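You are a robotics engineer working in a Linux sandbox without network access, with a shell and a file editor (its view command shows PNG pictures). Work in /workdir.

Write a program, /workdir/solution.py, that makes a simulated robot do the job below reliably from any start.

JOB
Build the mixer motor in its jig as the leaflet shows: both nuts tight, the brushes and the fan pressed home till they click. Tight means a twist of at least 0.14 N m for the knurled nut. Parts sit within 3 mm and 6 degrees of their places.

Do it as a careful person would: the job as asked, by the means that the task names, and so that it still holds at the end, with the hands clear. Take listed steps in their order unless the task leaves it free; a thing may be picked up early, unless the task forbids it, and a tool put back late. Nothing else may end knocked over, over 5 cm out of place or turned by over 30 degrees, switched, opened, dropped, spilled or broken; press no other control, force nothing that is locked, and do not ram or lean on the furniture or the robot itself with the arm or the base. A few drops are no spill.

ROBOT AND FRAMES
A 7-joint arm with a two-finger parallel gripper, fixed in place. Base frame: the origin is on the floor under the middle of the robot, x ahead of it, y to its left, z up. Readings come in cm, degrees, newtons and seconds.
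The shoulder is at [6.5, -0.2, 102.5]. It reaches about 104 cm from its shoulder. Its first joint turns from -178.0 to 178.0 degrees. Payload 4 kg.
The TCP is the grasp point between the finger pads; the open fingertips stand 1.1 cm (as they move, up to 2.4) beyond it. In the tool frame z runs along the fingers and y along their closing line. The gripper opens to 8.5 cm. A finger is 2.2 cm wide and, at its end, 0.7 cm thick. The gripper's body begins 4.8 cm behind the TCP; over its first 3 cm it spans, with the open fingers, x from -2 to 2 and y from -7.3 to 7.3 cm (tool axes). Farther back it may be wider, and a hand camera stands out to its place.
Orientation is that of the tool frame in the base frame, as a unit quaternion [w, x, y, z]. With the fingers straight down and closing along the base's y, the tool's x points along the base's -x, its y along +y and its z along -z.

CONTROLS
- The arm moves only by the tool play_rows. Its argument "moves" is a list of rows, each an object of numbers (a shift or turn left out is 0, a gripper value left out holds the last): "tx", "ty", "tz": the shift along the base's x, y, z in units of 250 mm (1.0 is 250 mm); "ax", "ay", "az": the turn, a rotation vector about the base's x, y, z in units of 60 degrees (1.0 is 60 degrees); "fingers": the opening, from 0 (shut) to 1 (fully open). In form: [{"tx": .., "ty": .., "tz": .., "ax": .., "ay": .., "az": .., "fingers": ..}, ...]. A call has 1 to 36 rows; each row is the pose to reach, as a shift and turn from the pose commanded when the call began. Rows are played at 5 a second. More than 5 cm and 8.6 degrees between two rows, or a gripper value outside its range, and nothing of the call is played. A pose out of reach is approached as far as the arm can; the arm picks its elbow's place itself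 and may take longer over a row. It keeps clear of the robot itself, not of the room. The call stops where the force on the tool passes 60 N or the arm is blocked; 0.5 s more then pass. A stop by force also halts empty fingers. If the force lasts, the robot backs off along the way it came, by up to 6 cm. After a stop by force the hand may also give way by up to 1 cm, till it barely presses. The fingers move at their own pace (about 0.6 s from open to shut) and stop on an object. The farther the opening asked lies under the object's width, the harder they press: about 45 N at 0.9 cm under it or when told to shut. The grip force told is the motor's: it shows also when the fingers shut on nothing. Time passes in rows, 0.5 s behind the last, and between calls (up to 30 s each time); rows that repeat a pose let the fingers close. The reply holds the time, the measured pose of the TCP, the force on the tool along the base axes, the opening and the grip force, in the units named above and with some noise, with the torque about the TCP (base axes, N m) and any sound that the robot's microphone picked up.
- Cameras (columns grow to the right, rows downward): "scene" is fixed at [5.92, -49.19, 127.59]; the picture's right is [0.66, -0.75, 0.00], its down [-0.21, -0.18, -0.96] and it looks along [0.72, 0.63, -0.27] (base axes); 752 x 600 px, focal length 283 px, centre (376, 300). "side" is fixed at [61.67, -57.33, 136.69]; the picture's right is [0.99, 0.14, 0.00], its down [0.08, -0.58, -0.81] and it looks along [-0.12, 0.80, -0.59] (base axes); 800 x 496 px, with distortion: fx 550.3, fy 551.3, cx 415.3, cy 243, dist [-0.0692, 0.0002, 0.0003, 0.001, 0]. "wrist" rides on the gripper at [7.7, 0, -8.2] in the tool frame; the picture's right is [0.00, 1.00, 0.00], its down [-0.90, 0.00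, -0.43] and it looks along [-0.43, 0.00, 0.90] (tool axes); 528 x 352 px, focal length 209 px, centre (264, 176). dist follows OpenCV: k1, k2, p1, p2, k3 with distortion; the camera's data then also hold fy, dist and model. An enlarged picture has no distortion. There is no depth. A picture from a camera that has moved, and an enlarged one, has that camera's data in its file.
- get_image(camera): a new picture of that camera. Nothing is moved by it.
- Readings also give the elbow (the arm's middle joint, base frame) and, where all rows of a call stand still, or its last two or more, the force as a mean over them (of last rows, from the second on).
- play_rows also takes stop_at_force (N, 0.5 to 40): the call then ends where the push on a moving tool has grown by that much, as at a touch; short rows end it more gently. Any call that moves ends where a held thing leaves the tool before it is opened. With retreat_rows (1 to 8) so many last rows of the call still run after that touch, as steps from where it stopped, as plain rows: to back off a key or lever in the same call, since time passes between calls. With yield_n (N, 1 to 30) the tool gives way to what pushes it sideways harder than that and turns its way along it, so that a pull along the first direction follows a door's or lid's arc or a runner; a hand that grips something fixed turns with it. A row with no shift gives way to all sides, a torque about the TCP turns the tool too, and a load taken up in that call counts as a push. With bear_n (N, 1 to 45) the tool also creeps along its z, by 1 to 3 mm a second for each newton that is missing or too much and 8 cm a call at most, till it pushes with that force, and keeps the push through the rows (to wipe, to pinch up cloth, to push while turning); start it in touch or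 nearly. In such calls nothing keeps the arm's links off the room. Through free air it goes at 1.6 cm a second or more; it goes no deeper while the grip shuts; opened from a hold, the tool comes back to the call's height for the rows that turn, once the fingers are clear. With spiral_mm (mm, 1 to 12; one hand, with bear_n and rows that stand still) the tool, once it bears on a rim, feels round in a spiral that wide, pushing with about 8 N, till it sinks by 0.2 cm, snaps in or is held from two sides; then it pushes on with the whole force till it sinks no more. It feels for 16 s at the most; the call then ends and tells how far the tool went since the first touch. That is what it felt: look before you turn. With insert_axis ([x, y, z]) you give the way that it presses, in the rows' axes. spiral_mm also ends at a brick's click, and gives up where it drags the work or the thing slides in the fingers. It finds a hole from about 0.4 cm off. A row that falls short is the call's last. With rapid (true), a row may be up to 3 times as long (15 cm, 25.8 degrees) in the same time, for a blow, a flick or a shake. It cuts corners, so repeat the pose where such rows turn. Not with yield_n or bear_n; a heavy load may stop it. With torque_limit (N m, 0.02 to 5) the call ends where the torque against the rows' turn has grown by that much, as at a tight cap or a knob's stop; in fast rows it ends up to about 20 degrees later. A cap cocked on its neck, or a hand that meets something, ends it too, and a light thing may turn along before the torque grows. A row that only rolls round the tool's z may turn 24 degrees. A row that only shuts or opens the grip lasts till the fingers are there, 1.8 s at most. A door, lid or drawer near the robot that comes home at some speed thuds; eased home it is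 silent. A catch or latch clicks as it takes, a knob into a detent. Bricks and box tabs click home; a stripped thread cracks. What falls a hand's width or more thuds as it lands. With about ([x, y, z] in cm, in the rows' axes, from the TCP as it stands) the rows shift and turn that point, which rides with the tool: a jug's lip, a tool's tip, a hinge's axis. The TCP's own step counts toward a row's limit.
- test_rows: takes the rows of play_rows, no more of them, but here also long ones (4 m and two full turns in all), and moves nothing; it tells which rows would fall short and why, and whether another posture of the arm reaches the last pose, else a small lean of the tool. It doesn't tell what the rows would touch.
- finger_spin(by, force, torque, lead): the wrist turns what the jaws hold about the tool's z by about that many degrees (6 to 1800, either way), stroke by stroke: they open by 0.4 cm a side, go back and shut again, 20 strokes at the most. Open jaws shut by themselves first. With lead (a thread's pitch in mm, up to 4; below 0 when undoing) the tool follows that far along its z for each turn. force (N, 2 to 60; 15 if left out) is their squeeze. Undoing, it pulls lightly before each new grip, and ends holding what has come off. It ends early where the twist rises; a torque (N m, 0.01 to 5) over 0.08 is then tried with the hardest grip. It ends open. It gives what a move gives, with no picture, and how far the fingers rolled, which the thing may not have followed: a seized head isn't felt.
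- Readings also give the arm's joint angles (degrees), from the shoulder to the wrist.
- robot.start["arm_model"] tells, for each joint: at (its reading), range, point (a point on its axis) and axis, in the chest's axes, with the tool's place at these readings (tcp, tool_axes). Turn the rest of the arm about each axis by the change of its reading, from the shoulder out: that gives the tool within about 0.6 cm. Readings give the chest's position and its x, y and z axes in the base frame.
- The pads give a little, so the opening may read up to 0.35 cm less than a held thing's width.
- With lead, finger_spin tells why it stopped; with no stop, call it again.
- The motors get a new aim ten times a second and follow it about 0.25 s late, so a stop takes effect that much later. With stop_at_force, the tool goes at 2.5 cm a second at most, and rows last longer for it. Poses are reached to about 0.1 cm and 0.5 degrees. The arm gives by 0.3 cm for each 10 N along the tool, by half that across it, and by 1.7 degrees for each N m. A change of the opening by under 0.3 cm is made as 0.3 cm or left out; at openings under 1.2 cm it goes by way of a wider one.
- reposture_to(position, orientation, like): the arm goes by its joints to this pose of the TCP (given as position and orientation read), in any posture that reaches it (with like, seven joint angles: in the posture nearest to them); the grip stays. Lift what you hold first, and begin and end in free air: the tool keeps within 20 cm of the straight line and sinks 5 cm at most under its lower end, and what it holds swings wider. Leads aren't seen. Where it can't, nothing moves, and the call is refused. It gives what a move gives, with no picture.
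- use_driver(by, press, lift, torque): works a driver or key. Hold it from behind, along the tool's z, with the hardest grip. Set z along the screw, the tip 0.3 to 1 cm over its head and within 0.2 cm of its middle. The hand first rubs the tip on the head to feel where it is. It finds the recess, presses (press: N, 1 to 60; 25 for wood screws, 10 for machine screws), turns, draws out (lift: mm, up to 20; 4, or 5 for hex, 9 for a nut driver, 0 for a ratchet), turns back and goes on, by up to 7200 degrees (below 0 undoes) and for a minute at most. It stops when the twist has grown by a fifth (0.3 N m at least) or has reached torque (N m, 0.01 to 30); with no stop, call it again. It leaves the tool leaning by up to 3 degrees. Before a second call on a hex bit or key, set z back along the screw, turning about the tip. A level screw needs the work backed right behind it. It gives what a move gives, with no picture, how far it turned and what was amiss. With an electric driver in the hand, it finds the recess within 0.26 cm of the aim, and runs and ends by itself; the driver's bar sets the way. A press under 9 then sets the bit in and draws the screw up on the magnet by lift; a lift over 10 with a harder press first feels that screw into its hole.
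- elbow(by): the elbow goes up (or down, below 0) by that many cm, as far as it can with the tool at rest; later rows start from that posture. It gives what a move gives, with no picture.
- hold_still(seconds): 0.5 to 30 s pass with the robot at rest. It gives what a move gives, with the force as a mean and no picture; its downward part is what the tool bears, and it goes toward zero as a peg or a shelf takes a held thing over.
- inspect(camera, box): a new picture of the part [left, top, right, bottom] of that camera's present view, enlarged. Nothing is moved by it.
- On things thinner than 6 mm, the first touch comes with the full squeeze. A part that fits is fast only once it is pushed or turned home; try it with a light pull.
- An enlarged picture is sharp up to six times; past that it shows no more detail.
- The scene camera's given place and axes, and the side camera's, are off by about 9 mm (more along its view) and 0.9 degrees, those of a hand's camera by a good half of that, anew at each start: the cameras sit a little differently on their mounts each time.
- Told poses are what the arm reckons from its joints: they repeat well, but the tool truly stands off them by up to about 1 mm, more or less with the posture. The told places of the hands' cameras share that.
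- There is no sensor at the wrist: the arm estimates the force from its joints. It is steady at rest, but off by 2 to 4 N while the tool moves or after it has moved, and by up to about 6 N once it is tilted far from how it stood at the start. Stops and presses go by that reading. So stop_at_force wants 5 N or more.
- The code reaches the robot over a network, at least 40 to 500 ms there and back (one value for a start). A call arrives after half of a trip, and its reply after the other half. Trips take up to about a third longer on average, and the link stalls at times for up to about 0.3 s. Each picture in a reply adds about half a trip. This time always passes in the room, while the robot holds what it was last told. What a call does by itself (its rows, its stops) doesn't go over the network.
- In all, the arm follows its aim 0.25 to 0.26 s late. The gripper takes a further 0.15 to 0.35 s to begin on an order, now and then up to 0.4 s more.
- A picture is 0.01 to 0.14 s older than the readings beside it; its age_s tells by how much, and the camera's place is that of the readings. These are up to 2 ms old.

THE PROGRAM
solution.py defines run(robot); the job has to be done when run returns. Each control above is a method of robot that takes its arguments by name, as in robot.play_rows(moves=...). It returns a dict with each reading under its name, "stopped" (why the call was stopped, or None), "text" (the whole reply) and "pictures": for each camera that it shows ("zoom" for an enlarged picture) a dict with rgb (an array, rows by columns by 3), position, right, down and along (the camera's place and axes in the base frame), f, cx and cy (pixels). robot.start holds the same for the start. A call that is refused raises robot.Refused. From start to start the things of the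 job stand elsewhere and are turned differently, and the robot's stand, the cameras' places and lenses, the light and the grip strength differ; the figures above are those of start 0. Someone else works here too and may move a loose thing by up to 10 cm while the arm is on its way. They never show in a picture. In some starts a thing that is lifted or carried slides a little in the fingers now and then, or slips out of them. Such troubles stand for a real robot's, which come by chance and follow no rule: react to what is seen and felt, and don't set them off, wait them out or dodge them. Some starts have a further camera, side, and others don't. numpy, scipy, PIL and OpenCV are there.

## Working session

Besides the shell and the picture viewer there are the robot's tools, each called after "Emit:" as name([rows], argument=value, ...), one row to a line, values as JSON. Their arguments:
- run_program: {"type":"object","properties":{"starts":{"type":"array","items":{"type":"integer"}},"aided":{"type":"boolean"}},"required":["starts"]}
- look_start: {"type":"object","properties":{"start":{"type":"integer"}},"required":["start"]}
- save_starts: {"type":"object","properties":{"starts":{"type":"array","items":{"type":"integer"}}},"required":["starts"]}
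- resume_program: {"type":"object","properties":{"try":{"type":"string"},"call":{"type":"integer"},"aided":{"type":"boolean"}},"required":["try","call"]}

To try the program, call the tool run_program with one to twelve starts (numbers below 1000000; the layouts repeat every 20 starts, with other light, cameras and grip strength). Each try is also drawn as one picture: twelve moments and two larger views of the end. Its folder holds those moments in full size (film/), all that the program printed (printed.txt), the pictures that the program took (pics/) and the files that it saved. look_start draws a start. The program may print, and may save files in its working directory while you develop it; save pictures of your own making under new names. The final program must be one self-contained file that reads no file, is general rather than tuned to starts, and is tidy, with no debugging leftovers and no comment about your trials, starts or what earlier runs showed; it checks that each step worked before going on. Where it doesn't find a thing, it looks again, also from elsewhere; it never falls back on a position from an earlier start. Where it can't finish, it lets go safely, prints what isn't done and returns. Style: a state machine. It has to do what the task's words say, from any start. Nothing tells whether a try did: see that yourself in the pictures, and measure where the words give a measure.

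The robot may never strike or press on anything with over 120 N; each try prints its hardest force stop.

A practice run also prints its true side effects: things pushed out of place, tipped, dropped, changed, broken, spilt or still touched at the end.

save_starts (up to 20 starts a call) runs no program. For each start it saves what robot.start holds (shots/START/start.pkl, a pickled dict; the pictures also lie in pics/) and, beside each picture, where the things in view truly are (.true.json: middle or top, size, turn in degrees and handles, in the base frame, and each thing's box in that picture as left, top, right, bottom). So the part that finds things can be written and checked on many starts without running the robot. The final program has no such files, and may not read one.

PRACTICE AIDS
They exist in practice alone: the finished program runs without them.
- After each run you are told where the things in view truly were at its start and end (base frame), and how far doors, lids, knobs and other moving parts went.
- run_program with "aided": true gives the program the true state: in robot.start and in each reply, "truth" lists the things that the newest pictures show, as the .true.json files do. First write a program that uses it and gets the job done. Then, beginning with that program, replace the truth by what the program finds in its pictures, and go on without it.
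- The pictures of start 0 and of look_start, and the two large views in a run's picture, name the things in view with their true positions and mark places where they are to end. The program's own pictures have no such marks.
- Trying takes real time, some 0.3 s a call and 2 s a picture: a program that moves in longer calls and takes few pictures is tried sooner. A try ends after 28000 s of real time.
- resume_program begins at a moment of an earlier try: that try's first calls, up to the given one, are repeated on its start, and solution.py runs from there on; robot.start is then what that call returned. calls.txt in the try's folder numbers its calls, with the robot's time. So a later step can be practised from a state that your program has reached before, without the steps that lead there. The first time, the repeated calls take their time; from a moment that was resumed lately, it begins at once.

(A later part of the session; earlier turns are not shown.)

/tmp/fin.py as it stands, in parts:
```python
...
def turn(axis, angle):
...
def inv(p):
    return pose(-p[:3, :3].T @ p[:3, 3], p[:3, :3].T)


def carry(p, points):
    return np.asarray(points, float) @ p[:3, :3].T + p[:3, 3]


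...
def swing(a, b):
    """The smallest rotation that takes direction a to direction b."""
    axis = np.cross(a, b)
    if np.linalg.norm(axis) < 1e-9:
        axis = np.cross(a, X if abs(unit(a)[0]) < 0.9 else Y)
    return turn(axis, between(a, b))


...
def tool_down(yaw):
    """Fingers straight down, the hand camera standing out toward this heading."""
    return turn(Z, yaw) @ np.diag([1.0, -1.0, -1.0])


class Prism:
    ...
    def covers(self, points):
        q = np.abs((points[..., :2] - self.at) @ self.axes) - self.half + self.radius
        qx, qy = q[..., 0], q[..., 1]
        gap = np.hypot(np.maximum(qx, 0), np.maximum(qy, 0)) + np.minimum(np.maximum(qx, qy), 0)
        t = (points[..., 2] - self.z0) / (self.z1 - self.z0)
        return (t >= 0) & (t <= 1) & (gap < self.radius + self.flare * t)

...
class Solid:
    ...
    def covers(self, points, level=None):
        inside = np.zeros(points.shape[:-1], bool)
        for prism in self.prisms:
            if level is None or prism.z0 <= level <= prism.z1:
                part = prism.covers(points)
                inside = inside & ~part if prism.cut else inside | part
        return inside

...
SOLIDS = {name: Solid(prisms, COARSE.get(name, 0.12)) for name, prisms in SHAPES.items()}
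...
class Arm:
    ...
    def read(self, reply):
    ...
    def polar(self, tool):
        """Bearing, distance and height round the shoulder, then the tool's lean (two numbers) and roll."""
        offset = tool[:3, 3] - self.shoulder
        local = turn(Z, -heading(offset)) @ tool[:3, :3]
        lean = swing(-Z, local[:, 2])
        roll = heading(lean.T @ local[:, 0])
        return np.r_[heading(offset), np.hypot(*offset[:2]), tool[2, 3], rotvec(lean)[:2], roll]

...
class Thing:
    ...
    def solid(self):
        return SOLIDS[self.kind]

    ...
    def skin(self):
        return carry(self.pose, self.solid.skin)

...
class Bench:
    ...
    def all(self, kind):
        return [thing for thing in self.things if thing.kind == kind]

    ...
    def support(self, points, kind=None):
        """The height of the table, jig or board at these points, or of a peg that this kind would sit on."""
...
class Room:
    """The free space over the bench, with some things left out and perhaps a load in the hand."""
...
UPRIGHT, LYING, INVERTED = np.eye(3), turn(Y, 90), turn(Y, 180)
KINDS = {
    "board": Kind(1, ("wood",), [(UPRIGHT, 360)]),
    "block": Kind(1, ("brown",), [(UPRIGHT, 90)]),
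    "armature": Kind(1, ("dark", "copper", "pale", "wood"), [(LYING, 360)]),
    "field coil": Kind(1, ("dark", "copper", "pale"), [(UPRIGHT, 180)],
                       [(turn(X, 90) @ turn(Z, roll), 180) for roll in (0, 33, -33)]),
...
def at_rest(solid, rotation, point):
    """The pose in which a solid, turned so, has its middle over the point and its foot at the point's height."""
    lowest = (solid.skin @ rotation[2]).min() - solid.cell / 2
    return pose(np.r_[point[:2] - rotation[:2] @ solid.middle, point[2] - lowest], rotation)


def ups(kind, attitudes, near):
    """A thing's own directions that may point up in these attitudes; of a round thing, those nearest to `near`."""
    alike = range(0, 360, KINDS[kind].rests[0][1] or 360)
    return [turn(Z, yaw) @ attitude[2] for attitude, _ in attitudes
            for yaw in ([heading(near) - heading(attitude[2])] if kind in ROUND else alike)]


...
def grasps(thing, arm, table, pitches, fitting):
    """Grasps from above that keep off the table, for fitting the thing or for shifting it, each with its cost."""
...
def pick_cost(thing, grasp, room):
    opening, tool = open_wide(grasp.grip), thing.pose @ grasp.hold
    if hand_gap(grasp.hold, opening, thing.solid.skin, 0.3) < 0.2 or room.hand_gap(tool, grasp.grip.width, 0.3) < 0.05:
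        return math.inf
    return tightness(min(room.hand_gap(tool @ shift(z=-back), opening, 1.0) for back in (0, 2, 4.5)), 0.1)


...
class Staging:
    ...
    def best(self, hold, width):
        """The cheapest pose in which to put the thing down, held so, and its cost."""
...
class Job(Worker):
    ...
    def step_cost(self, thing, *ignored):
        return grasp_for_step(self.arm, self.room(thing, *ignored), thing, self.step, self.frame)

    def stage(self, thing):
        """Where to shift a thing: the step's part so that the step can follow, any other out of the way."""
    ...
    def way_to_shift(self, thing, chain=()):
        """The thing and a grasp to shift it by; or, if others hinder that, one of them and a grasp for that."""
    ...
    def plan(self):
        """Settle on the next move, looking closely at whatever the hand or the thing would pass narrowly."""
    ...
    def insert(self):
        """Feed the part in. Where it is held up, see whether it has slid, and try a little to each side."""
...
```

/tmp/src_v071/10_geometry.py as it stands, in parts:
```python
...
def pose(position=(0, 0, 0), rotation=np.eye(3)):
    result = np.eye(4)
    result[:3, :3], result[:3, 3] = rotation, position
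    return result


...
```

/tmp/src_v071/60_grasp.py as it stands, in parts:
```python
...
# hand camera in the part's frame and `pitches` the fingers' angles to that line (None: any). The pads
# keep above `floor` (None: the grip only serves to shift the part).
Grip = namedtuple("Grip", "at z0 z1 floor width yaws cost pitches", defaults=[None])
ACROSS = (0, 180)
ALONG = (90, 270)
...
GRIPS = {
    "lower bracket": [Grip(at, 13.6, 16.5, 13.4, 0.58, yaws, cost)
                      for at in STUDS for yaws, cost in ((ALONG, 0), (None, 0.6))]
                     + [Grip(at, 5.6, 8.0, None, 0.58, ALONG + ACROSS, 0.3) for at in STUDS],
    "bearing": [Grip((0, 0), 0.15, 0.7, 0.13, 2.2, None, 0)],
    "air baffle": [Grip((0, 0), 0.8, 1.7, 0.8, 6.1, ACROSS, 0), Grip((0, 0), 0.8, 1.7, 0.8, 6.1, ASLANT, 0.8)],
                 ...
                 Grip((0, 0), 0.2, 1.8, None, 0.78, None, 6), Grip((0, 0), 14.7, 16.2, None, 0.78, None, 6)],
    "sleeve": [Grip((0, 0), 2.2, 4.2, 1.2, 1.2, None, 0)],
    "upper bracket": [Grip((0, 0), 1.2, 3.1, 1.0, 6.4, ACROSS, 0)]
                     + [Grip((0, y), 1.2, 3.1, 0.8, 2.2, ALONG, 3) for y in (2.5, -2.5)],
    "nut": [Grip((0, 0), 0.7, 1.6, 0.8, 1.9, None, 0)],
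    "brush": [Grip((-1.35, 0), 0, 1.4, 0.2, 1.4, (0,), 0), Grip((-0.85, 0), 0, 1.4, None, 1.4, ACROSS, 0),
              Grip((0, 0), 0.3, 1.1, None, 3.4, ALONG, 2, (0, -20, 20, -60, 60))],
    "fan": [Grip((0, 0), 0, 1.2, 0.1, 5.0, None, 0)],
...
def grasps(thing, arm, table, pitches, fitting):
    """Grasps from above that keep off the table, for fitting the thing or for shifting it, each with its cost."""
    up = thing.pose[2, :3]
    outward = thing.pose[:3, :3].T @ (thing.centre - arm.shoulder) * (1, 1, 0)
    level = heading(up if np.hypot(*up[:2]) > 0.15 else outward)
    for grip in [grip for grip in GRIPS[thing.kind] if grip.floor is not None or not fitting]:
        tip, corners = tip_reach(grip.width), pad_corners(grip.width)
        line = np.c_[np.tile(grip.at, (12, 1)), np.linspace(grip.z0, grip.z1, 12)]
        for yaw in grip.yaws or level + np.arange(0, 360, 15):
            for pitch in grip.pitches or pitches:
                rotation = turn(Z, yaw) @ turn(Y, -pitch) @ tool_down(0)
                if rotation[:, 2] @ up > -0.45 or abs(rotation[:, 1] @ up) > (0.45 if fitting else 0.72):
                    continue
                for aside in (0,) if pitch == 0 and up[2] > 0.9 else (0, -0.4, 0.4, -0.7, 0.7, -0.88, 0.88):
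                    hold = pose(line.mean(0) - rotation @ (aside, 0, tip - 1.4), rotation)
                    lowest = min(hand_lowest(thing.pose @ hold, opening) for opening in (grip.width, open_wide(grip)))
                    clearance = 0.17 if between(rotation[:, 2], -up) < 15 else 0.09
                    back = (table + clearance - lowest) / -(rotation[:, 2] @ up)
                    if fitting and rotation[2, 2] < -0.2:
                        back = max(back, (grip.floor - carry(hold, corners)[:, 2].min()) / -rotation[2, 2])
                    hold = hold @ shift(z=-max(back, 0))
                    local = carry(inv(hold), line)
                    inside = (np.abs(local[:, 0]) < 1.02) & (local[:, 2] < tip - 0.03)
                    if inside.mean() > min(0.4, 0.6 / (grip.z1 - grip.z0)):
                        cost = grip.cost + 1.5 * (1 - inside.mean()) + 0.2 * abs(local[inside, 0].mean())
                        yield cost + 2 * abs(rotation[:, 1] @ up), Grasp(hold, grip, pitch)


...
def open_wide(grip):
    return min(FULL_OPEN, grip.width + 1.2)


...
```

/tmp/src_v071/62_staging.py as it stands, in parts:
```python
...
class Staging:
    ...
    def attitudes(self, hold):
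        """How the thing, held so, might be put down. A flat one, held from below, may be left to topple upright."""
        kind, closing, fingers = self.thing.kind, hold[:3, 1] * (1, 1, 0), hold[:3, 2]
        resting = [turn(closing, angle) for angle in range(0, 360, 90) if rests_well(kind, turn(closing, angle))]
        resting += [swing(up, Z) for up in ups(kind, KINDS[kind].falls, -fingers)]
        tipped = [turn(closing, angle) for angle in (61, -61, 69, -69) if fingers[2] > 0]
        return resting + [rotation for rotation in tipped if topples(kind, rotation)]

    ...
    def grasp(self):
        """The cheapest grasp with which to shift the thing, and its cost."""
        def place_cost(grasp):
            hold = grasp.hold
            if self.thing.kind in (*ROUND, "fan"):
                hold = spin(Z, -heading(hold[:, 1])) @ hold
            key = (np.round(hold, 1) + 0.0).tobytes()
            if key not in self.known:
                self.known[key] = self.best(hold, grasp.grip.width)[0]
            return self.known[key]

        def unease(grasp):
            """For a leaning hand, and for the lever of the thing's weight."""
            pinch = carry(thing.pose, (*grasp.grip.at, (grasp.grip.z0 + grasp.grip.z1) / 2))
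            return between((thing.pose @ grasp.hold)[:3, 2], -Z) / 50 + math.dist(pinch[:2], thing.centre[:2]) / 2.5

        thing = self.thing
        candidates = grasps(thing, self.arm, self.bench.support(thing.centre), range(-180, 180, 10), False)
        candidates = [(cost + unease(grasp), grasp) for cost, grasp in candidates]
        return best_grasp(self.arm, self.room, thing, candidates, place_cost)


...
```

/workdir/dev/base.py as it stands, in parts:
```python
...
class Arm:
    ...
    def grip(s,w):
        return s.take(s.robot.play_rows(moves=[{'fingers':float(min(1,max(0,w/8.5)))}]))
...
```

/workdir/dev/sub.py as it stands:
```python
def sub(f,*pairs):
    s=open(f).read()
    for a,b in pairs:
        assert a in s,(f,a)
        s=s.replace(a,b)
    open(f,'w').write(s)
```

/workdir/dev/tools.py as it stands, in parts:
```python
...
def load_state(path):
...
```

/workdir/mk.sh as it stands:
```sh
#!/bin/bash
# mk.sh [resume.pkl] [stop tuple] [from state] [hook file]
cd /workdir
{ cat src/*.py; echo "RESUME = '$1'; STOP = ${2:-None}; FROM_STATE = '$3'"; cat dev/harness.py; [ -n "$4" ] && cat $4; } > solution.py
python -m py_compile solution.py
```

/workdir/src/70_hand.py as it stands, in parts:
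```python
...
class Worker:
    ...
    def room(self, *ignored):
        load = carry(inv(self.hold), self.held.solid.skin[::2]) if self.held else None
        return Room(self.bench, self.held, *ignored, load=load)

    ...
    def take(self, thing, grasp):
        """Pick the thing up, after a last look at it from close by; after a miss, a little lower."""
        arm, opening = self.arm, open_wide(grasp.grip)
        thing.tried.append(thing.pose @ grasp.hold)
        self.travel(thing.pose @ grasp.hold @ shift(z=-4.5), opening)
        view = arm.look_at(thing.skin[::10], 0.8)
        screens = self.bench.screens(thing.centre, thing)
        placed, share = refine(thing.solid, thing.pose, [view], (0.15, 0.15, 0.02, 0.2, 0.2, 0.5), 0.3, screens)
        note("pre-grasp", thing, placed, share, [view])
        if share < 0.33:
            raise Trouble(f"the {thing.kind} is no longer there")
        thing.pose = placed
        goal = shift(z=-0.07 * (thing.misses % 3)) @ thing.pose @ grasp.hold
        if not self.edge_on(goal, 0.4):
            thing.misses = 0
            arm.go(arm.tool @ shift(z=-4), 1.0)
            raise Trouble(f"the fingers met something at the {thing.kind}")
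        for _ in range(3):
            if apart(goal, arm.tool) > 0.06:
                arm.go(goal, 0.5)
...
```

View /tmp/m1.png

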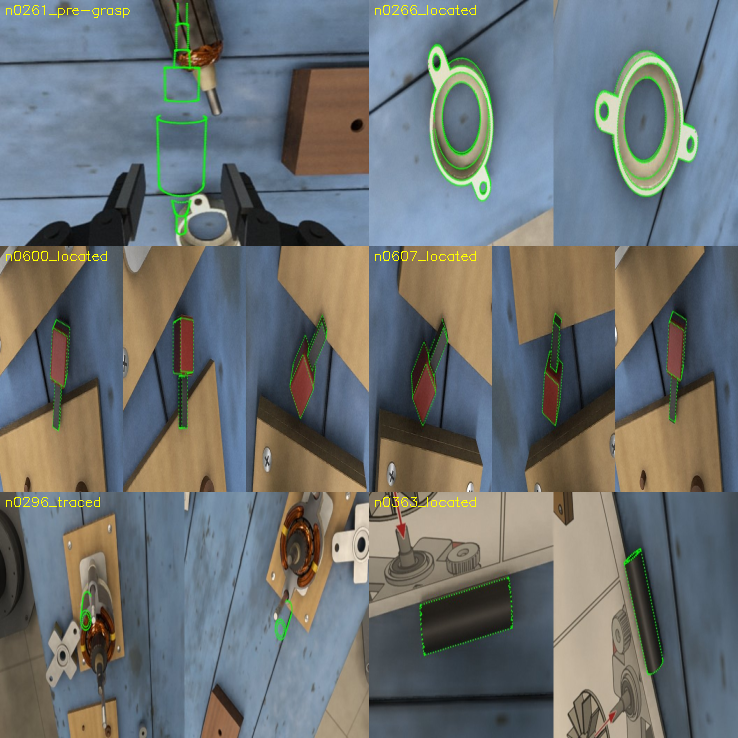

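```bash
cd /workdir && cat > /tmp/t18.py <<'E'
__name__='x'
exec(open('/workdir/dev/tools.py').read())
load_chart=lambda *a: None
job=load_state(glob.glob('runs/073_start205/s0607_*plan.pkl')[0][5:]); th=job.part; arm=job.arm
print(th.pose.round(2), job.bench.support(th.centre), job.bench.height)
st=job.stage(th)
C=list(grasps(th,arm,job.bench.support(th.centre),range(-180,180,10),False)); print(len(C))
C=list(grasps(th,arm,job.bench.height,range(-180,180,10),False)); print(len(C))
for c,g in C:
    pc=pick_cost(th,g,st.room)
    if pc<9: print(round(c,2),g.grip.at,g.pitch,round(pc,2),round(st.best(g.hold,g.grip.width)[0],2))
E
python /tmp/t18.py | head -50; cat src/20_parts.py; grep -n "def unit" -A3 src/10_geometry.py; grep -n "def turn" -A4 src/10_geometry.py
```

```text
[[ 0.18  0.98  0.   46.39]
 [-0.98  0.18  0.12 32.31]
 [ 0.12 -0.03  0.99 72.2 ]
 [ 0.    0.    0.    1.  ]] 71.93586068853027 71.93586068853027
180
180


# ---------------------------------------------------------------- the hand

def tip_reach(opening):
    """How far the fingertips stand beyond the TCP."""
    return 1.13 + math.sqrt(5.715 ** 2 - (opening / 2 - 0.55) ** 2) - 4.355


def hand_boxes(opening):
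    """The hand as boxes in the tool's frame: low corners, high corners, radii of the upright edges."""
    tip, y = tip_reach(opening), opening / 2
    finger = [(1.1, y, y + 0.75, tip - 3.8, tip),
              (0.8, y + 0.7, y + 1.4, tip - 3.8, tip - 0.6),
              (1.95, y + 0.1, y + 1.7, tip - 5.2, tip - 3.8),
              (1.4, y + 0.1, y + 3.15, tip - 5.7, tip - 4.4),
              (1.95, 0.6 + y * 0.3, min(y + 4.4, 7.3), tip - 7.2, tip - 5.2),
              (1.95, 0.0, 6.2 + y * 0.26, -9.5, tip - 7.2)]
    boxes = [(-x, min(s * a, s * b), z0, x, max(s * a, s * b), z1, 0) for x, a, b, z0, z1 in finger for s in (1, -1)]
    boxes += [(-2.0, -3.8, -7.9, 2.0, 3.8, -4.8, 0),      # palm
              (-3.8, -3.8, -14.2, 3.8, 3.8, -7.9, 3.8),
              (-5.0, -1.6, -14.2, -3.5, 1.6, -10.0, 0),   # cable socket
              (3.0, -1.2, -14.0, 7.0, 1.2, -9.5, 0),      # camera and its bracket
              (5.5, -2.3, -12.5, 11.0, 2.3, -6.4, 0),
              (0.0, -4.8, -19.0, 8.0, 4.8, -14.2, 1.5),
              (-4.8, -4.8, -36.0, 4.8, 4.8, -14.2, 4.8)]  # wrist
    boxes = np.array(boxes)
    return boxes[:, :3], boxes[:, 3:6], boxes[:, 6]


SEEN_BOXES = slice(0, 13)


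def hand_gap(tool, opening, points, most=3.0):
    """The distance from the hand to the nearest of the points, up to `most`."""
    low, high, radius = hand_boxes(opening)
    local = carry(inv(tool), points)
    local = local[((local > low.min(0) - most) & (local < high.max(0) + most)).all(1)]
    gap = most
    for a, b, r in zip(low, high, radius):
        q = np.abs(local - (a + b) / 2) - (b - a) / 2
        q = q[q.max(1) < gap]
        if len(q):
            side = np.hypot(*np.maximum(q[:, :2] + r, 0).T) + np.minimum((q[:, :2] + r).max(1), 0) - r
            depth = np.minimum(np.maximum(side, q[:, 2]), 0)
            gap = min(gap, (np.hypot(np.maximum(side, 0), np.maximum(q[:, 2], 0)) + depth).min())
    return float(gap)


def hand_lowest(tool, opening):
    low, high, radius = hand_boxes(opening)
    up = tool[2, :3]
    half = (high - low) / 2 - radius[:, None] * (1, 1, 0)
    return float(((low + high) / 2 @ up - half @ np.abs(up) - radius * np.hypot(*up[:2])).min() + tool[2, 3])
20:def unit(v):
21-    v = np.asarray(v, float)
22-    return v / math.hypot(*v)
23-
25:def turn(axis, angle):
26-    x, y, z = unit(axis).tolist()
27-    c, s = math.cos(math.radians(angle)), math.sin(math.radians(angle))
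28-    k = 1 - c
29-    return np.array([(c + x * x * k, x * y * k - z * s, x * z * k + y * s),
```

```bash
cd /workdir && python - <<'E'
import sys; sys.path.insert(0,'dev')
from sub import sub
sub('src/60_grasp.py',('''# keep above `floor` (None: the grip only serves to shift the part).
Grip = namedtuple("Grip", "at z0 z1 floor width yaws cost pitches", defaults=[None])
''','''# keep above `floor` (None: the grip only serves to shift the part), and come on `slack` wider than the
# part. An `endwise` grip closes along the part's z.
Grip = namedtuple("Grip", "at z0 z1 floor width yaws cost pitches slack endwise", defaults=[None, 1.2, False])
'''),
('''    "sleeve": [Grip((0, 0), 2.2, 4.2, 1.2, 1.2, None, 0)],
''','''    "sleeve": [Grip((0, 0), 2.2, 4.2, 1.2, 1.2, None, 0), Grip((0, 0), 2.09, 2.1, None, 4.2, None, 4, (0,), 1.2, True)],
'''),
('''    "nut": [Grip((0, 0), 0.7, 1.6, 0.8, 1.9, None, 0)],
''','''    "nut": [Grip((0, 0), 0.7, 1.6, 0.8, 1.9, None, 0), Grip((0, 0), 0.79, 0.8, None, 1.6, None, 4, (0,), 1.2, True)],
'''),
('''              Grip((0, 0), 0.3, 1.1, None, 3.4, ALONG, 2, (0, -20, 20, -60, 60))]''','''              Grip((-0.85, 0), 0.9, 1.4, None, 1.4, ACROSS, 3, (0, -10, 10)),
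              Grip((0, 0), 0.3, 1.1, None, 3.4, ALONG, 2, (0, -20, 20, -60, 60))]'''),
('''    for grip in [grip for grip in GRIPS[thing.kind] if grip.floor is not None or not fitting]:
''','''    grips = [grip for grip in GRIPS[thing.kind] if grip.floor is not None or not fitting]
    narrow = [grip._replace(slack=0.6, cost=grip.cost + 1.5) for grip in grips if thing.cornered and not fitting]
    for grip in grips + narrow:
'''),
("turn(Z, yaw) @ turn(Y, -pitch) @ tool_down(0)","turn(Z, yaw) @ turn(Y, -pitch) @ turn(X, 90 * grip.endwise) @ tool_down(0)"),
("grip.width + 1.2)","grip.width + grip.slack)"))
sub('src/62_staging.py',('''        resting = [turn(closing''','''        if not closing.round(1).any():
            return [swing(up, Z) for up in ups(kind, KINDS[kind].rests + KINDS[kind].falls, -fingers)]
        resting = [turn(closing'''),
('''        candidates = grasps(thing, self.arm, self.bench.support(thing.centre), range(-180, 180, 10), False)
        candidates = [(cost + unease(grasp), grasp) for cost, grasp in candidates]
''','''        floors = [self.bench.support(thing.centre)] + [self.bench.height + 0.8] * thing.cornered
        candidates = [(cost + unease(grasp) + 2 * shallow, grasp) for shallow, floor in enumerate(floors)
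                      for cost, grasp in grasps(thing, self.arm, floor, range(-180, 180, 10), False)]
'''))
sub('src/62_staging.py',("if not closing.round(1).any():","if abs(hold[2, 1]) > 0.7:"))
sub('src/70_hand.py',('''        if share < 0.33:
''','''        if share < 0.33:
            thing.examined = False
'''))
E
sed -i 's/doubted/cornered/g' src/*.py dev/harness.py dev/tools.py; grep -n "cornered" src/*.py dev/*.py | cut -c1-150
cat > /tmp/t19.py <<'E'
__name__='x'
exec(open('/workdir/dev/tools.py').read())
import time
load_chart=lambda *a: None
for f in ('073_start205/s0607_*plan','073_start332/s0367_*plan'):
    job=load_state(glob.glob(f'runs/{f}.pkl')[0][5:]); th=job.part
    for t in job.bench.things: t.cornered=t is th
    t0=time.time(); r=job.way_to_shift(th); print(r and (r[1].grip,r[1].pitch,job.arm.polar(th.pose@r[1].hold).round(1)),time.time()-t0)
E
python /tmp/t19.py
```

```text
src/45_world.py:8:        self.fitted, self.examined, self.cornered, self.flat = False, False, False, True
src/60_grasp.py:86:    narrow = [grip._replace(slack=0.6, cost=grip.cost + 1.5) for grip in grips if thing.cornered and not fitting]
src/62_staging.py:107:        floors = [self.bench.support(thing.centre)] + [self.bench.height + 0.8] * thing.cornered
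src/80_job.py:255:        if part.cornered:
src/80_job.py:257:        part.cornered = True
dev/harness.py:104:        for t in (job.bench.things if job.bench else []): t.__dict__.setdefault('misses', 0); t.__dict__.setdefault('cornered', Fal
dev/tools.py:68:    for t in job.bench.things if job.bench else (): t.__dict__.setdefault('cornered',False)
(Grip(at=(-0.85, 0), z0=0.9, z1=1.4, floor=None, width=1.4, yaws=(0, 180), cost=3, pitches=(0, -10, 10), slack=1.2, endwise=False), -10, array([  38.6,   51.8,   75.5,    3.5,   -0.2, -118.1])) 4.3777711391448975
(Grip(at=(0, 0), z0=2.09, z1=2.1, floor=None, width=4.2, yaws=None, cost=4, pitches=(0,), slack=1.2, endwise=True), 0, array([ 44.8,  74.9,  74.6,   4.7, -29.6,   9. ])) 8.107458591461182
```

```bash
cd /workdir && cat > /tmp/t20.py <<'E'
__name__='x'
exec(open('/workdir/dev/tools.py').read())
import time
load_chart=lambda *a: None
job=load_state(glob.glob('runs/073_start205/s0607_*plan.pkl')[0][5:]); B=job.bench; B.things.remove(job.part)
for t in B.things: t.cornered=False
rng=np.random.default_rng(0); room=Room(B)
for kind,att in [('nut',UPRIGHT),('nut',LYING),('brush',UPRIGHT),('sleeve',LYING),('bearing',UPRIGHT),('fan',UPRIGHT)]:
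    res=[]
    for where in ['jig','jig','jig','board','board','block','leaflet','leaflet','on','on','on','on']:
        f=B.all('jig' if where=='on' else where)[0]
        for _ in range(20000):
            p=f.skin[rng.integers(len(f.skin))]+np.r_[rng.normal(0,2,2),0]; z=float(B.support(p))
            if (z>B.height+1)!=(where=='on') or where!='on' and z>B.height+.1 or math.dist(p[:2],job.arm.shoulder[:2])>80: continue
            th=Thing(kind,at_rest(SOLIDS[kind],turn(Z,rng.uniform(0,360))@att,np.r_[p[:2],z])); sk=th.skin; up=sk[sk[:,2]>z+0.35]
            if any(o.solid.covers(carry(inv(o.pose),up)).any() for o in B.things): continue
            if where=='leaflet' and carry(inv(f.pose),th.centre)[2]<0: continue
            if where=='on' or room.tree.query(up)[0].min()<0.4: break
        else: continue
        th.cornered=True; th.examined=True; B.things.append(th); job.part=th
        ok=job.step_cost(th)[1] or job.stage(th).grasp()[1]
        res.append(where+('+' if ok else '-'+str(carry(inv(f.pose),th.centre)[:2].round(1)))); B.things.remove(th)
    print(kind,' '.join(res),flush=True)
E
(python /tmp/t20.py > /tmp/t20.out 2>&1 &) ; ./mk.sh "073_start205/s0600_11_plan.pkl 073_start332/s0363_6_plan.pkl" 1; ls runs/073_start205/s0600* runs/073_start332/s0363*
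```

```text
runs/073_start205/s0600_11_choose.pkl
runs/073_start205/s0600_11_plan.pkl
runs/073_start205/s0600_11_recover.pkl
runs/073_start332/s0363_5_choose.pkl
runs/073_start332/s0363_5_plan.pkl
runs/073_start332/s0363_5_recover.pkl
```

```bash
cd /workdir && cat /tmp/t20.out | tail -30; ls src; wc -l src/*; ps aux | grep python | head
```

```text
00_head.py
10_geometry.py
20_parts.py
22_models.py
30_vision.py
40_arm.py
45_world.py
48_colour.py
50_survey.py
55_census.py
60_grasp.py
62_staging.py
70_hand.py
80_job.py
90_run.py
    11 src/00_head.py
   254 src/10_geometry.py
    54 src/20_parts.py
    56 src/22_models.py
   207 src/30_vision.py
   203 src/40_arm.py
   141 src/45_world.py
    53 src/48_colour.py
    74 src/50_survey.py
   321 src/55_census.py
   178 src/60_grasp.py
   125 src/62_staging.py
   271 src/70_hand.py
   652 src/80_job.py
    11 src/90_run.py
  2611 total
agent    16778  0.0  0.0   4320  2616 ?        S    07:44   0:00 grep python
```

```bash
cd /workdir && cat src/70_hand.py
```

```text
# ---------------------------------------------------------------- the hand at work

SQUEEZE = {"air baffle": 0.6, "fan": 0.9}       # how far under a thing's width the fingers are told to go, if not 1 cm


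def fit_in_hand(view, thing, grip, guess, screens, spread, usual):
    """The pose of a held thing, and the share of its contour found.

    One picture tells distances poorly, so the plainest account that fits is taken: the thing lies within
    `spread` of the guess; or, with less than the `usual` share there, it has sunk and turned, or slid any way.
    """
    axes, pivot = view.tool[:3, :3], (*grip.at, (grip.z0 + grip.z1) / 2)
    span = np.arange(-20, 21) * 0.11
    offsets = np.array([(x, 0, z) for x in span for z in span]) @ axes.T
    doubts = 0.06 * np.hypot(offsets[:, 0], offsets[:, 1]) + np.where(offsets[:, 2] > 0, 0.06, -0.02) * offsets[:, 2]

    def placing(x):
        """For a shift, then turns about the closing line, the thing's axis and the tool's x."""
        rotation = turn(axes[:, 1], x[3]) @ turn(guess[:3, 2], x[4]) @ turn(axes[:, 0], x[5])
        return nudged(guess, np.r_[x[:3], rotvec(rotation)], pivot)

    def scan(pitches, rolls):
        turns = [np.array([0, 0, 0, pitch, roll, 0.0]) for pitch in pitches for roll in rolls]
        scores = np.array([sweep(thing.solid, placing(x), offsets, [view], 0.11, screens) - doubts for x in turns])
        best, offset = np.unravel_index(scores.argmax(), scores.shape)
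        return np.r_[offsets[offset], turns[best][3:]]

    def fit(start, sigma, margin):
        x, share = align([(view, thing.solid, placing, screens)], (*sigma, 0.4), 0.3, start)
        return share - margin, placing(x), share

    near = fit(None, (*spread, 1), 0)
    if near[0] > 0.92 * usual:
        return near[1:]
    step = float(np.clip(18 / thing.solid.size, 2.0, 8))
    slid = scan(np.arange(-round(45 / step), round(45 / step) + 1) * step, [0])
    if thing.kind not in ROUND:
        slid = scan([slid[3]], np.arange(-5, 6) * 2.5)
        slid = scan(slid[3] + np.arange(-3, 4) * step, [slid[4]])
    fits = [near, fit(slid, (0.04, 0.04, 2, 20, 6), 0.06), fit(slid, (2, 2, 2, 20, 6), 0.16)]
    note("hand fit", shares=[found[2] for found in fits])
    return max(fits, key=lambda found: found[0])[1:]


def carbon_width(view, placed):
    """The width of a brush's carbon across the face that is uppermost: the mean of that by tint and by brightness."""
    across, along = np.meshgrid(np.arange(0.1, 0.5, 0.004), np.linspace(0.7, 1.55, 30))
    edges = []
    for side in (1, -1):
        points = carry(placed, np.dstack([along, side * across, np.ones_like(along)]))
        colours = view.sample(view.project(points), 1.0).mean(0)
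        carbon, ground = colours[:10].mean(0), colours[-20:].mean(0)
        for contrast in (ground - unit(carbon) * (ground @ unit(carbon)), (ground - carbon) * (0, 0, 1)):
            edges.append(across[0, (colours - (carbon + ground) / 2) @ contrast < 0].max(initial=0.1) + 0.004)
    return 2 * np.mean(edges)


class Worker:
    """Looking, carrying and gripping, with a record of the bench and of what the hand holds."""

    def __init__(self, robot):
        self.arm, self.bench = Arm(robot), None
        self.held = self.grasp = self.hold = self.origin = None
        self.unsure, self.shares = False, []

    def room(self, *ignored):
        load = carry(inv(self.hold), self.held.solid.skin[::2]) if self.held else None
        return Room(self.bench, self.held, *ignored, load=load)

    # -- moving

    def approach(self, goal, opening=None):
        """Follow a free way toward the goal. Returns whether the tool got there."""
        arm = self.arm
        for _ in range(4):
            path = route(arm, self.room(), arm.here(), goal, opening or arm.opening, 2.5 if self.held else 4.0)
            if arm.play(path or [goal], opening) or not arm.shied:
                break
        if arm.stopped and not arm.shied:
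            raise Trouble("the arm was stopped on its way")
        if 1.0 < apart(arm.tool, goal) < 4.0:
            arm.go(goal, 2.0)
        return apart(arm.tool, goal) < 1.0 and np.linalg.norm(rotvec(goal @ inv(arm.tool))) < 5

    def rise(self, anew=False):
        """Go up into the free air, and take the arm's usual posture there if it has lost it, or `anew`."""
        arm = self.arm
        bearing, roll = arm.here()[[0, 5]]
        if arm.joints[5] < 0 and abs(arm.joints[4]) > 60:       # a mirrored wrist has its range on the other side
            roll = min(roll, -60) if arm.joints[6] > 0 else max(roll, 60)
        arrived = self.approach(arm.from_polar([bearing, 45, arm.shoulder[2] + 8, 0, 0, np.clip(roll, -140, 140)]))
        if (anew or arm.twisted or not arrived) and arm.tool[2, 3] > arm.shoulder[2]:
            arm.reposture()

    def travel(self, goal, opening=None):
        """Go there past everything. The fingers narrow at the start of the way, but widen at its end."""
        arm = self.arm
        narrow = opening if opening is not None and opening < arm.opening else None
        if arm.twisted or not self.approach(goal, narrow):
            self.rise(anew=True)
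            if not self.approach(goal, narrow):
                raise Trouble("the arm fell short")
        if opening is not None and opening > arm.opening + 0.3:
            arm.set_fingers(opening)

    def peril(self, tool):
        """How bad a fall of the load from here would be: by its height, and how near the edge or far out it is."""
        load = carry(tool @ inv(self.hold), self.held.solid.middle)
        edge, distance = inset(self.bench.outline, load[None])[0], math.dist(load[:2], self.arm.shoulder[:2])
        return (load[2] - self.bench.height) * (0.1 + ramp(edge, 28, 4) ** 2 + ramp(distance, 62, 86) ** 2)

    def convey(self, goal):
        """Carry the load there; low at first and up only over the middle of the table, where that is safer."""
        arm, room, low = self.arm, self.room(), self.arm.polar(goal)
        low[2] -= room.lowest(goal, arm.opening) - self.bench.height - 4.5

        def cost(*stops):
            starts = [arm.here()] + [arm.polar(stop) for stop in stops]
            try:
                return sum(self.peril(tool) for start, stop in zip(starts, stops)
                           for tool in route(arm, room, start, stop, arm.opening, 2.5))
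            except Trouble:
                return math.inf

        options = [(0.8 * cost(goal), goal)]
        for swung in range(-24, 25, 8):
            stops = [arm.from_polar(np.r_[low[0] + swung, distance, low[2:]]) for distance in range(56, 72, 3)]
            stops = [stop for stop in stops if arm.spare(stop) > 2 and room.gap(stop, arm.opening) > 2.5]
            for stop in sorted(stops, key=self.peril)[:1]:
                options.append((cost(stop, goal), stop))
        stop = min(options, key=lambda option: option[0])[1]
        note("convey", costs=[option[0] for option in options], stop=arm.polar(stop))
        if stop is not goal and not arm.twisted:
            self.approach(stop)
        self.travel(goal)

    def edge_on(self, goal, pace, force=7):
        """Go straight on toward the goal until the tool is really held up. Returns whether it got there."""
        arm = self.arm
        for _ in range(8):
            before = apart(arm.tool, goal)
            if arm.go(goal, pace, stop_at_force=force):
                return True
            if before - apart(arm.tool, goal) < 0.07:
                break
        return False

    # -- looking

    def viewpoints(self, point, distance):
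        """Poses from which the hand camera has this point before it, clear of the fingers."""
        arm = self.arm
        bearing = arm.polar(pose(point))[0]
        ray = unit(arm.eye.mount[:3, :3] @ (0, -0.1, 1))
        for lean in (0, -15, -30, -45, 15):
            for roll in range(-140, 141, 35):
                rotation = arm.from_polar([bearing, 1, 0, 0, lean, roll])[:3, :3]
                yield pose(point - rotation @ (arm.eye.mount[:3, 3] + ray * distance), rotation), abs(lean) / 60

    def view_of(self, thing, earlier, margin):
        """Go where the thing shows well, from a new side, and take its picture."""
        arm, room = self.arm, self.room()
        points = carry(thing.pose, thing.solid.contours(carry(inv(thing.pose), thing.centre + 30 * Z))[:, :3])
        middle, size = (points.min(0) + points.max(0)) / 2, np.linalg.norm(np.ptp(points, axis=0)) / 2
        screens, ranked, roll = self.bench.screens(middle, thing), [], arm.here()[5]
        for extra in (0, 4, 8, 14):
            for tool, cost in self.viewpoints(middle, 12.4 + 1.3 * (size + margin) + extra):
                sight = carry(tool, arm.eye.mount[:3, 3]) - middle
                cost += extra / 10 + strain(arm, tool)
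                cost += apart(tool, arm.tool) / 60 + abs(arm.polar(tool)[5] - roll) / 250
                cost += sum(max(0, 42 - between(sight, view.camera[:3, 3] - middle)) / 14 for view in earlier)
                cost += max(0, between(sight, Z) - 35) / 15
                ranked.append((cost, tool))
        best_cost, best = math.inf, None
        for cost, tool in sorted(ranked, key=lambda pair: pair[0]):
            if cost < best_cost and room.gap(tool, FULL_OPEN) > 2.5:
                hidden, eye = np.zeros(len(points[::8]), bool), carry(tool, arm.eye.mount[:3, 3])
                for solid, at in screens:
                    hidden |= solid.hides(carry(inv(at), points[::8] + 0.1 * Z), carry(inv(at), eye))
                if cost + 4 * hidden.mean() < best_cost:
                    best_cost, best = cost + 4 * hidden.mean(), tool
        if best is None:
            raise Trouble(f"there is no place from which to see the {thing.kind}")
        self.travel(best, FULL_OPEN)
        return arm.look_at(points, margin)

    def views_of(self, thing, margin=2.0):
        first = self.view_of(thing, [], margin)
        return [first, self.view_of(thing, [first], margin)]

    # -- gripping

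    def take(self, thing, grasp):
        """Pick the thing up, after a last look at it from close by; after a miss, a little lower."""
        arm, opening = self.arm, open_wide(grasp.grip)
        thing.tried.append(thing.pose @ grasp.hold)
        self.travel(thing.pose @ grasp.hold @ shift(z=-4.5), opening)
        view = arm.look_at(thing.skin[::10], 0.8)
        screens = self.bench.screens(thing.centre, thing)
        placed, share = refine(thing.solid, thing.pose, [view], (0.15, 0.15, 0.02, 0.2, 0.2, 0.5), 0.3, screens)
        note("pre-grasp", thing, placed, share, [view])
        if share < 0.33:
            thing.examined = False
            raise Trouble(f"the {thing.kind} is no longer there")
        thing.pose = placed
        goal = shift(z=-0.07 * (thing.misses % 3)) @ thing.pose @ grasp.hold
        if not self.edge_on(goal, 0.4):
            thing.misses = 0
            arm.go(arm.tool @ shift(z=-4), 1.0)
            raise Trouble(f"the fingers met something at the {thing.kind}")
        for _ in range(3):
            if apart(goal, arm.tool) > 0.06:
                arm.go(goal, 0.5)
        arm.set_fingers(max(0.0, grasp.grip.width - SQUEEZE.get(thing.kind, 1.0)))
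        note("closed", width=arm.opening, want=grasp.grip.width, force=arm.force, err=arm.tool[:3, 3] - goal[:3, 3])
        if not -0.5 < arm.opening - grasp.grip.width < 0.25:
            arm.set_fingers(opening)
            arm.go(arm.tool @ shift(z=-4), 1.0)
            thing.misses += 1
            raise Trouble(f"the fingers missed the {thing.kind}")
        hold = inv(thing.pose) @ arm.tool
        hold = hold @ shift(y=carry(inv(hold), (*grasp.grip.at, grasp.grip.z1))[1])
        self.held, self.grasp, self.hold, self.shares = thing, grasp, hold, [0.4]
        arm.gripping = True
        self.check_hold((0.08, 0.08, 0.015, 0.3))
        self.origin = arm.tool
        arm.go(shift(z=4) @ arm.tool, 0.7)

    def check_hold(self, spread=None, least=0.0):
        """See how the thing lies in the fingers; record that if it has moved by `least`. Returns whether it slid."""
        arm, thing, before = self.arm, self.held, self.hold
        notable = 0.1 + 0.025 * thing.solid.size
        if spread is None:      # seen from right above, a small thing hardly shows its height
            sight = arm.tool[:3, :3] @ (arm.eye.mount[:3, 3] - carry(inv(self.hold), thing.solid.middle))
            spread = (0.03, 0.03, 0.3 if thing.solid.size > 3 else 0.02 + 0.28 * ramp(between(sight, Z), 15, 32), 2.0)
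        for _ in range(2):
            view = arm.look_at(carry(arm.tool @ inv(self.hold), thing.solid.skin[::10]), 1.0)
            guess = view.tool @ inv(self.hold)
            screens = self.bench.screens(guess[:3, 3], thing)
            placed, share = fit_in_hand(view, thing, self.grasp.grip, guess, screens, spread, max(self.shares))
            self.shares.append(share)
            moved = farthest(thing.solid, guess, placed)
            note("in hand", thing, placed, share, [view], by=moved, slid=(inv(view.tool) @ placed @ self.hold)[:3, 3], turn=rotvec(inv(view.tool) @ placed @ self.hold))
            if share > 0.3 and moved > least * notable:
                self.hold = inv(placed) @ view.tool
            if moved < 0.6:
                break
        thing.pose = arm.tool @ inv(self.hold)
        swung = between(self.hold[2, :3], self.grasp.hold[2, :3]) > (4 if thing.kind == "armature" else 20)
        pinch = (*self.grasp.grip.at, self.grasp.grip.z1)
        crept = math.dist(carry(inv(self.hold), pinch), carry(inv(self.grasp.hold), pinch))
        self.unsure = share < 0.3 or swung or crept > 1.0
        note("SLID", when=self.unsure or farthest(thing.solid, inv(before), inv(self.hold)) > notable, kind=thing.kind, by=farthest(thing.solid, inv(before), inv(self.hold)), unsure=self.unsure)
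        return farthest(thing.solid, inv(before), inv(self.hold)) > notable

    def check_carbon(self):
        """See that the brush in the hand has a wide face of its carbon uppermost: on its side it does not go in."""
        brush, view = self.held, self.arm.look_at(carry(self.arm.tool @ inv(self.hold), self.held.solid.skin), 1.0)
        width = carbon_width(view, view.tool @ inv(self.hold))
        note("carbon", width=1000 * width)
        brush.rolled, brush.carbon = width < min(0.574, brush.carbon + 0.018), width
        if brush.rolled:
            raise Trouble("the brush lies on its side")

    def let_go(self):
        arm, thing, width = self.arm, self.held, self.grasp.grip.width
        thing.pose, arm.gripping = arm.tool @ inv(self.hold), False
        self.held = self.grasp = self.hold = None
        arm.set_fingers(min(FULL_OPEN, width + 0.8))
```

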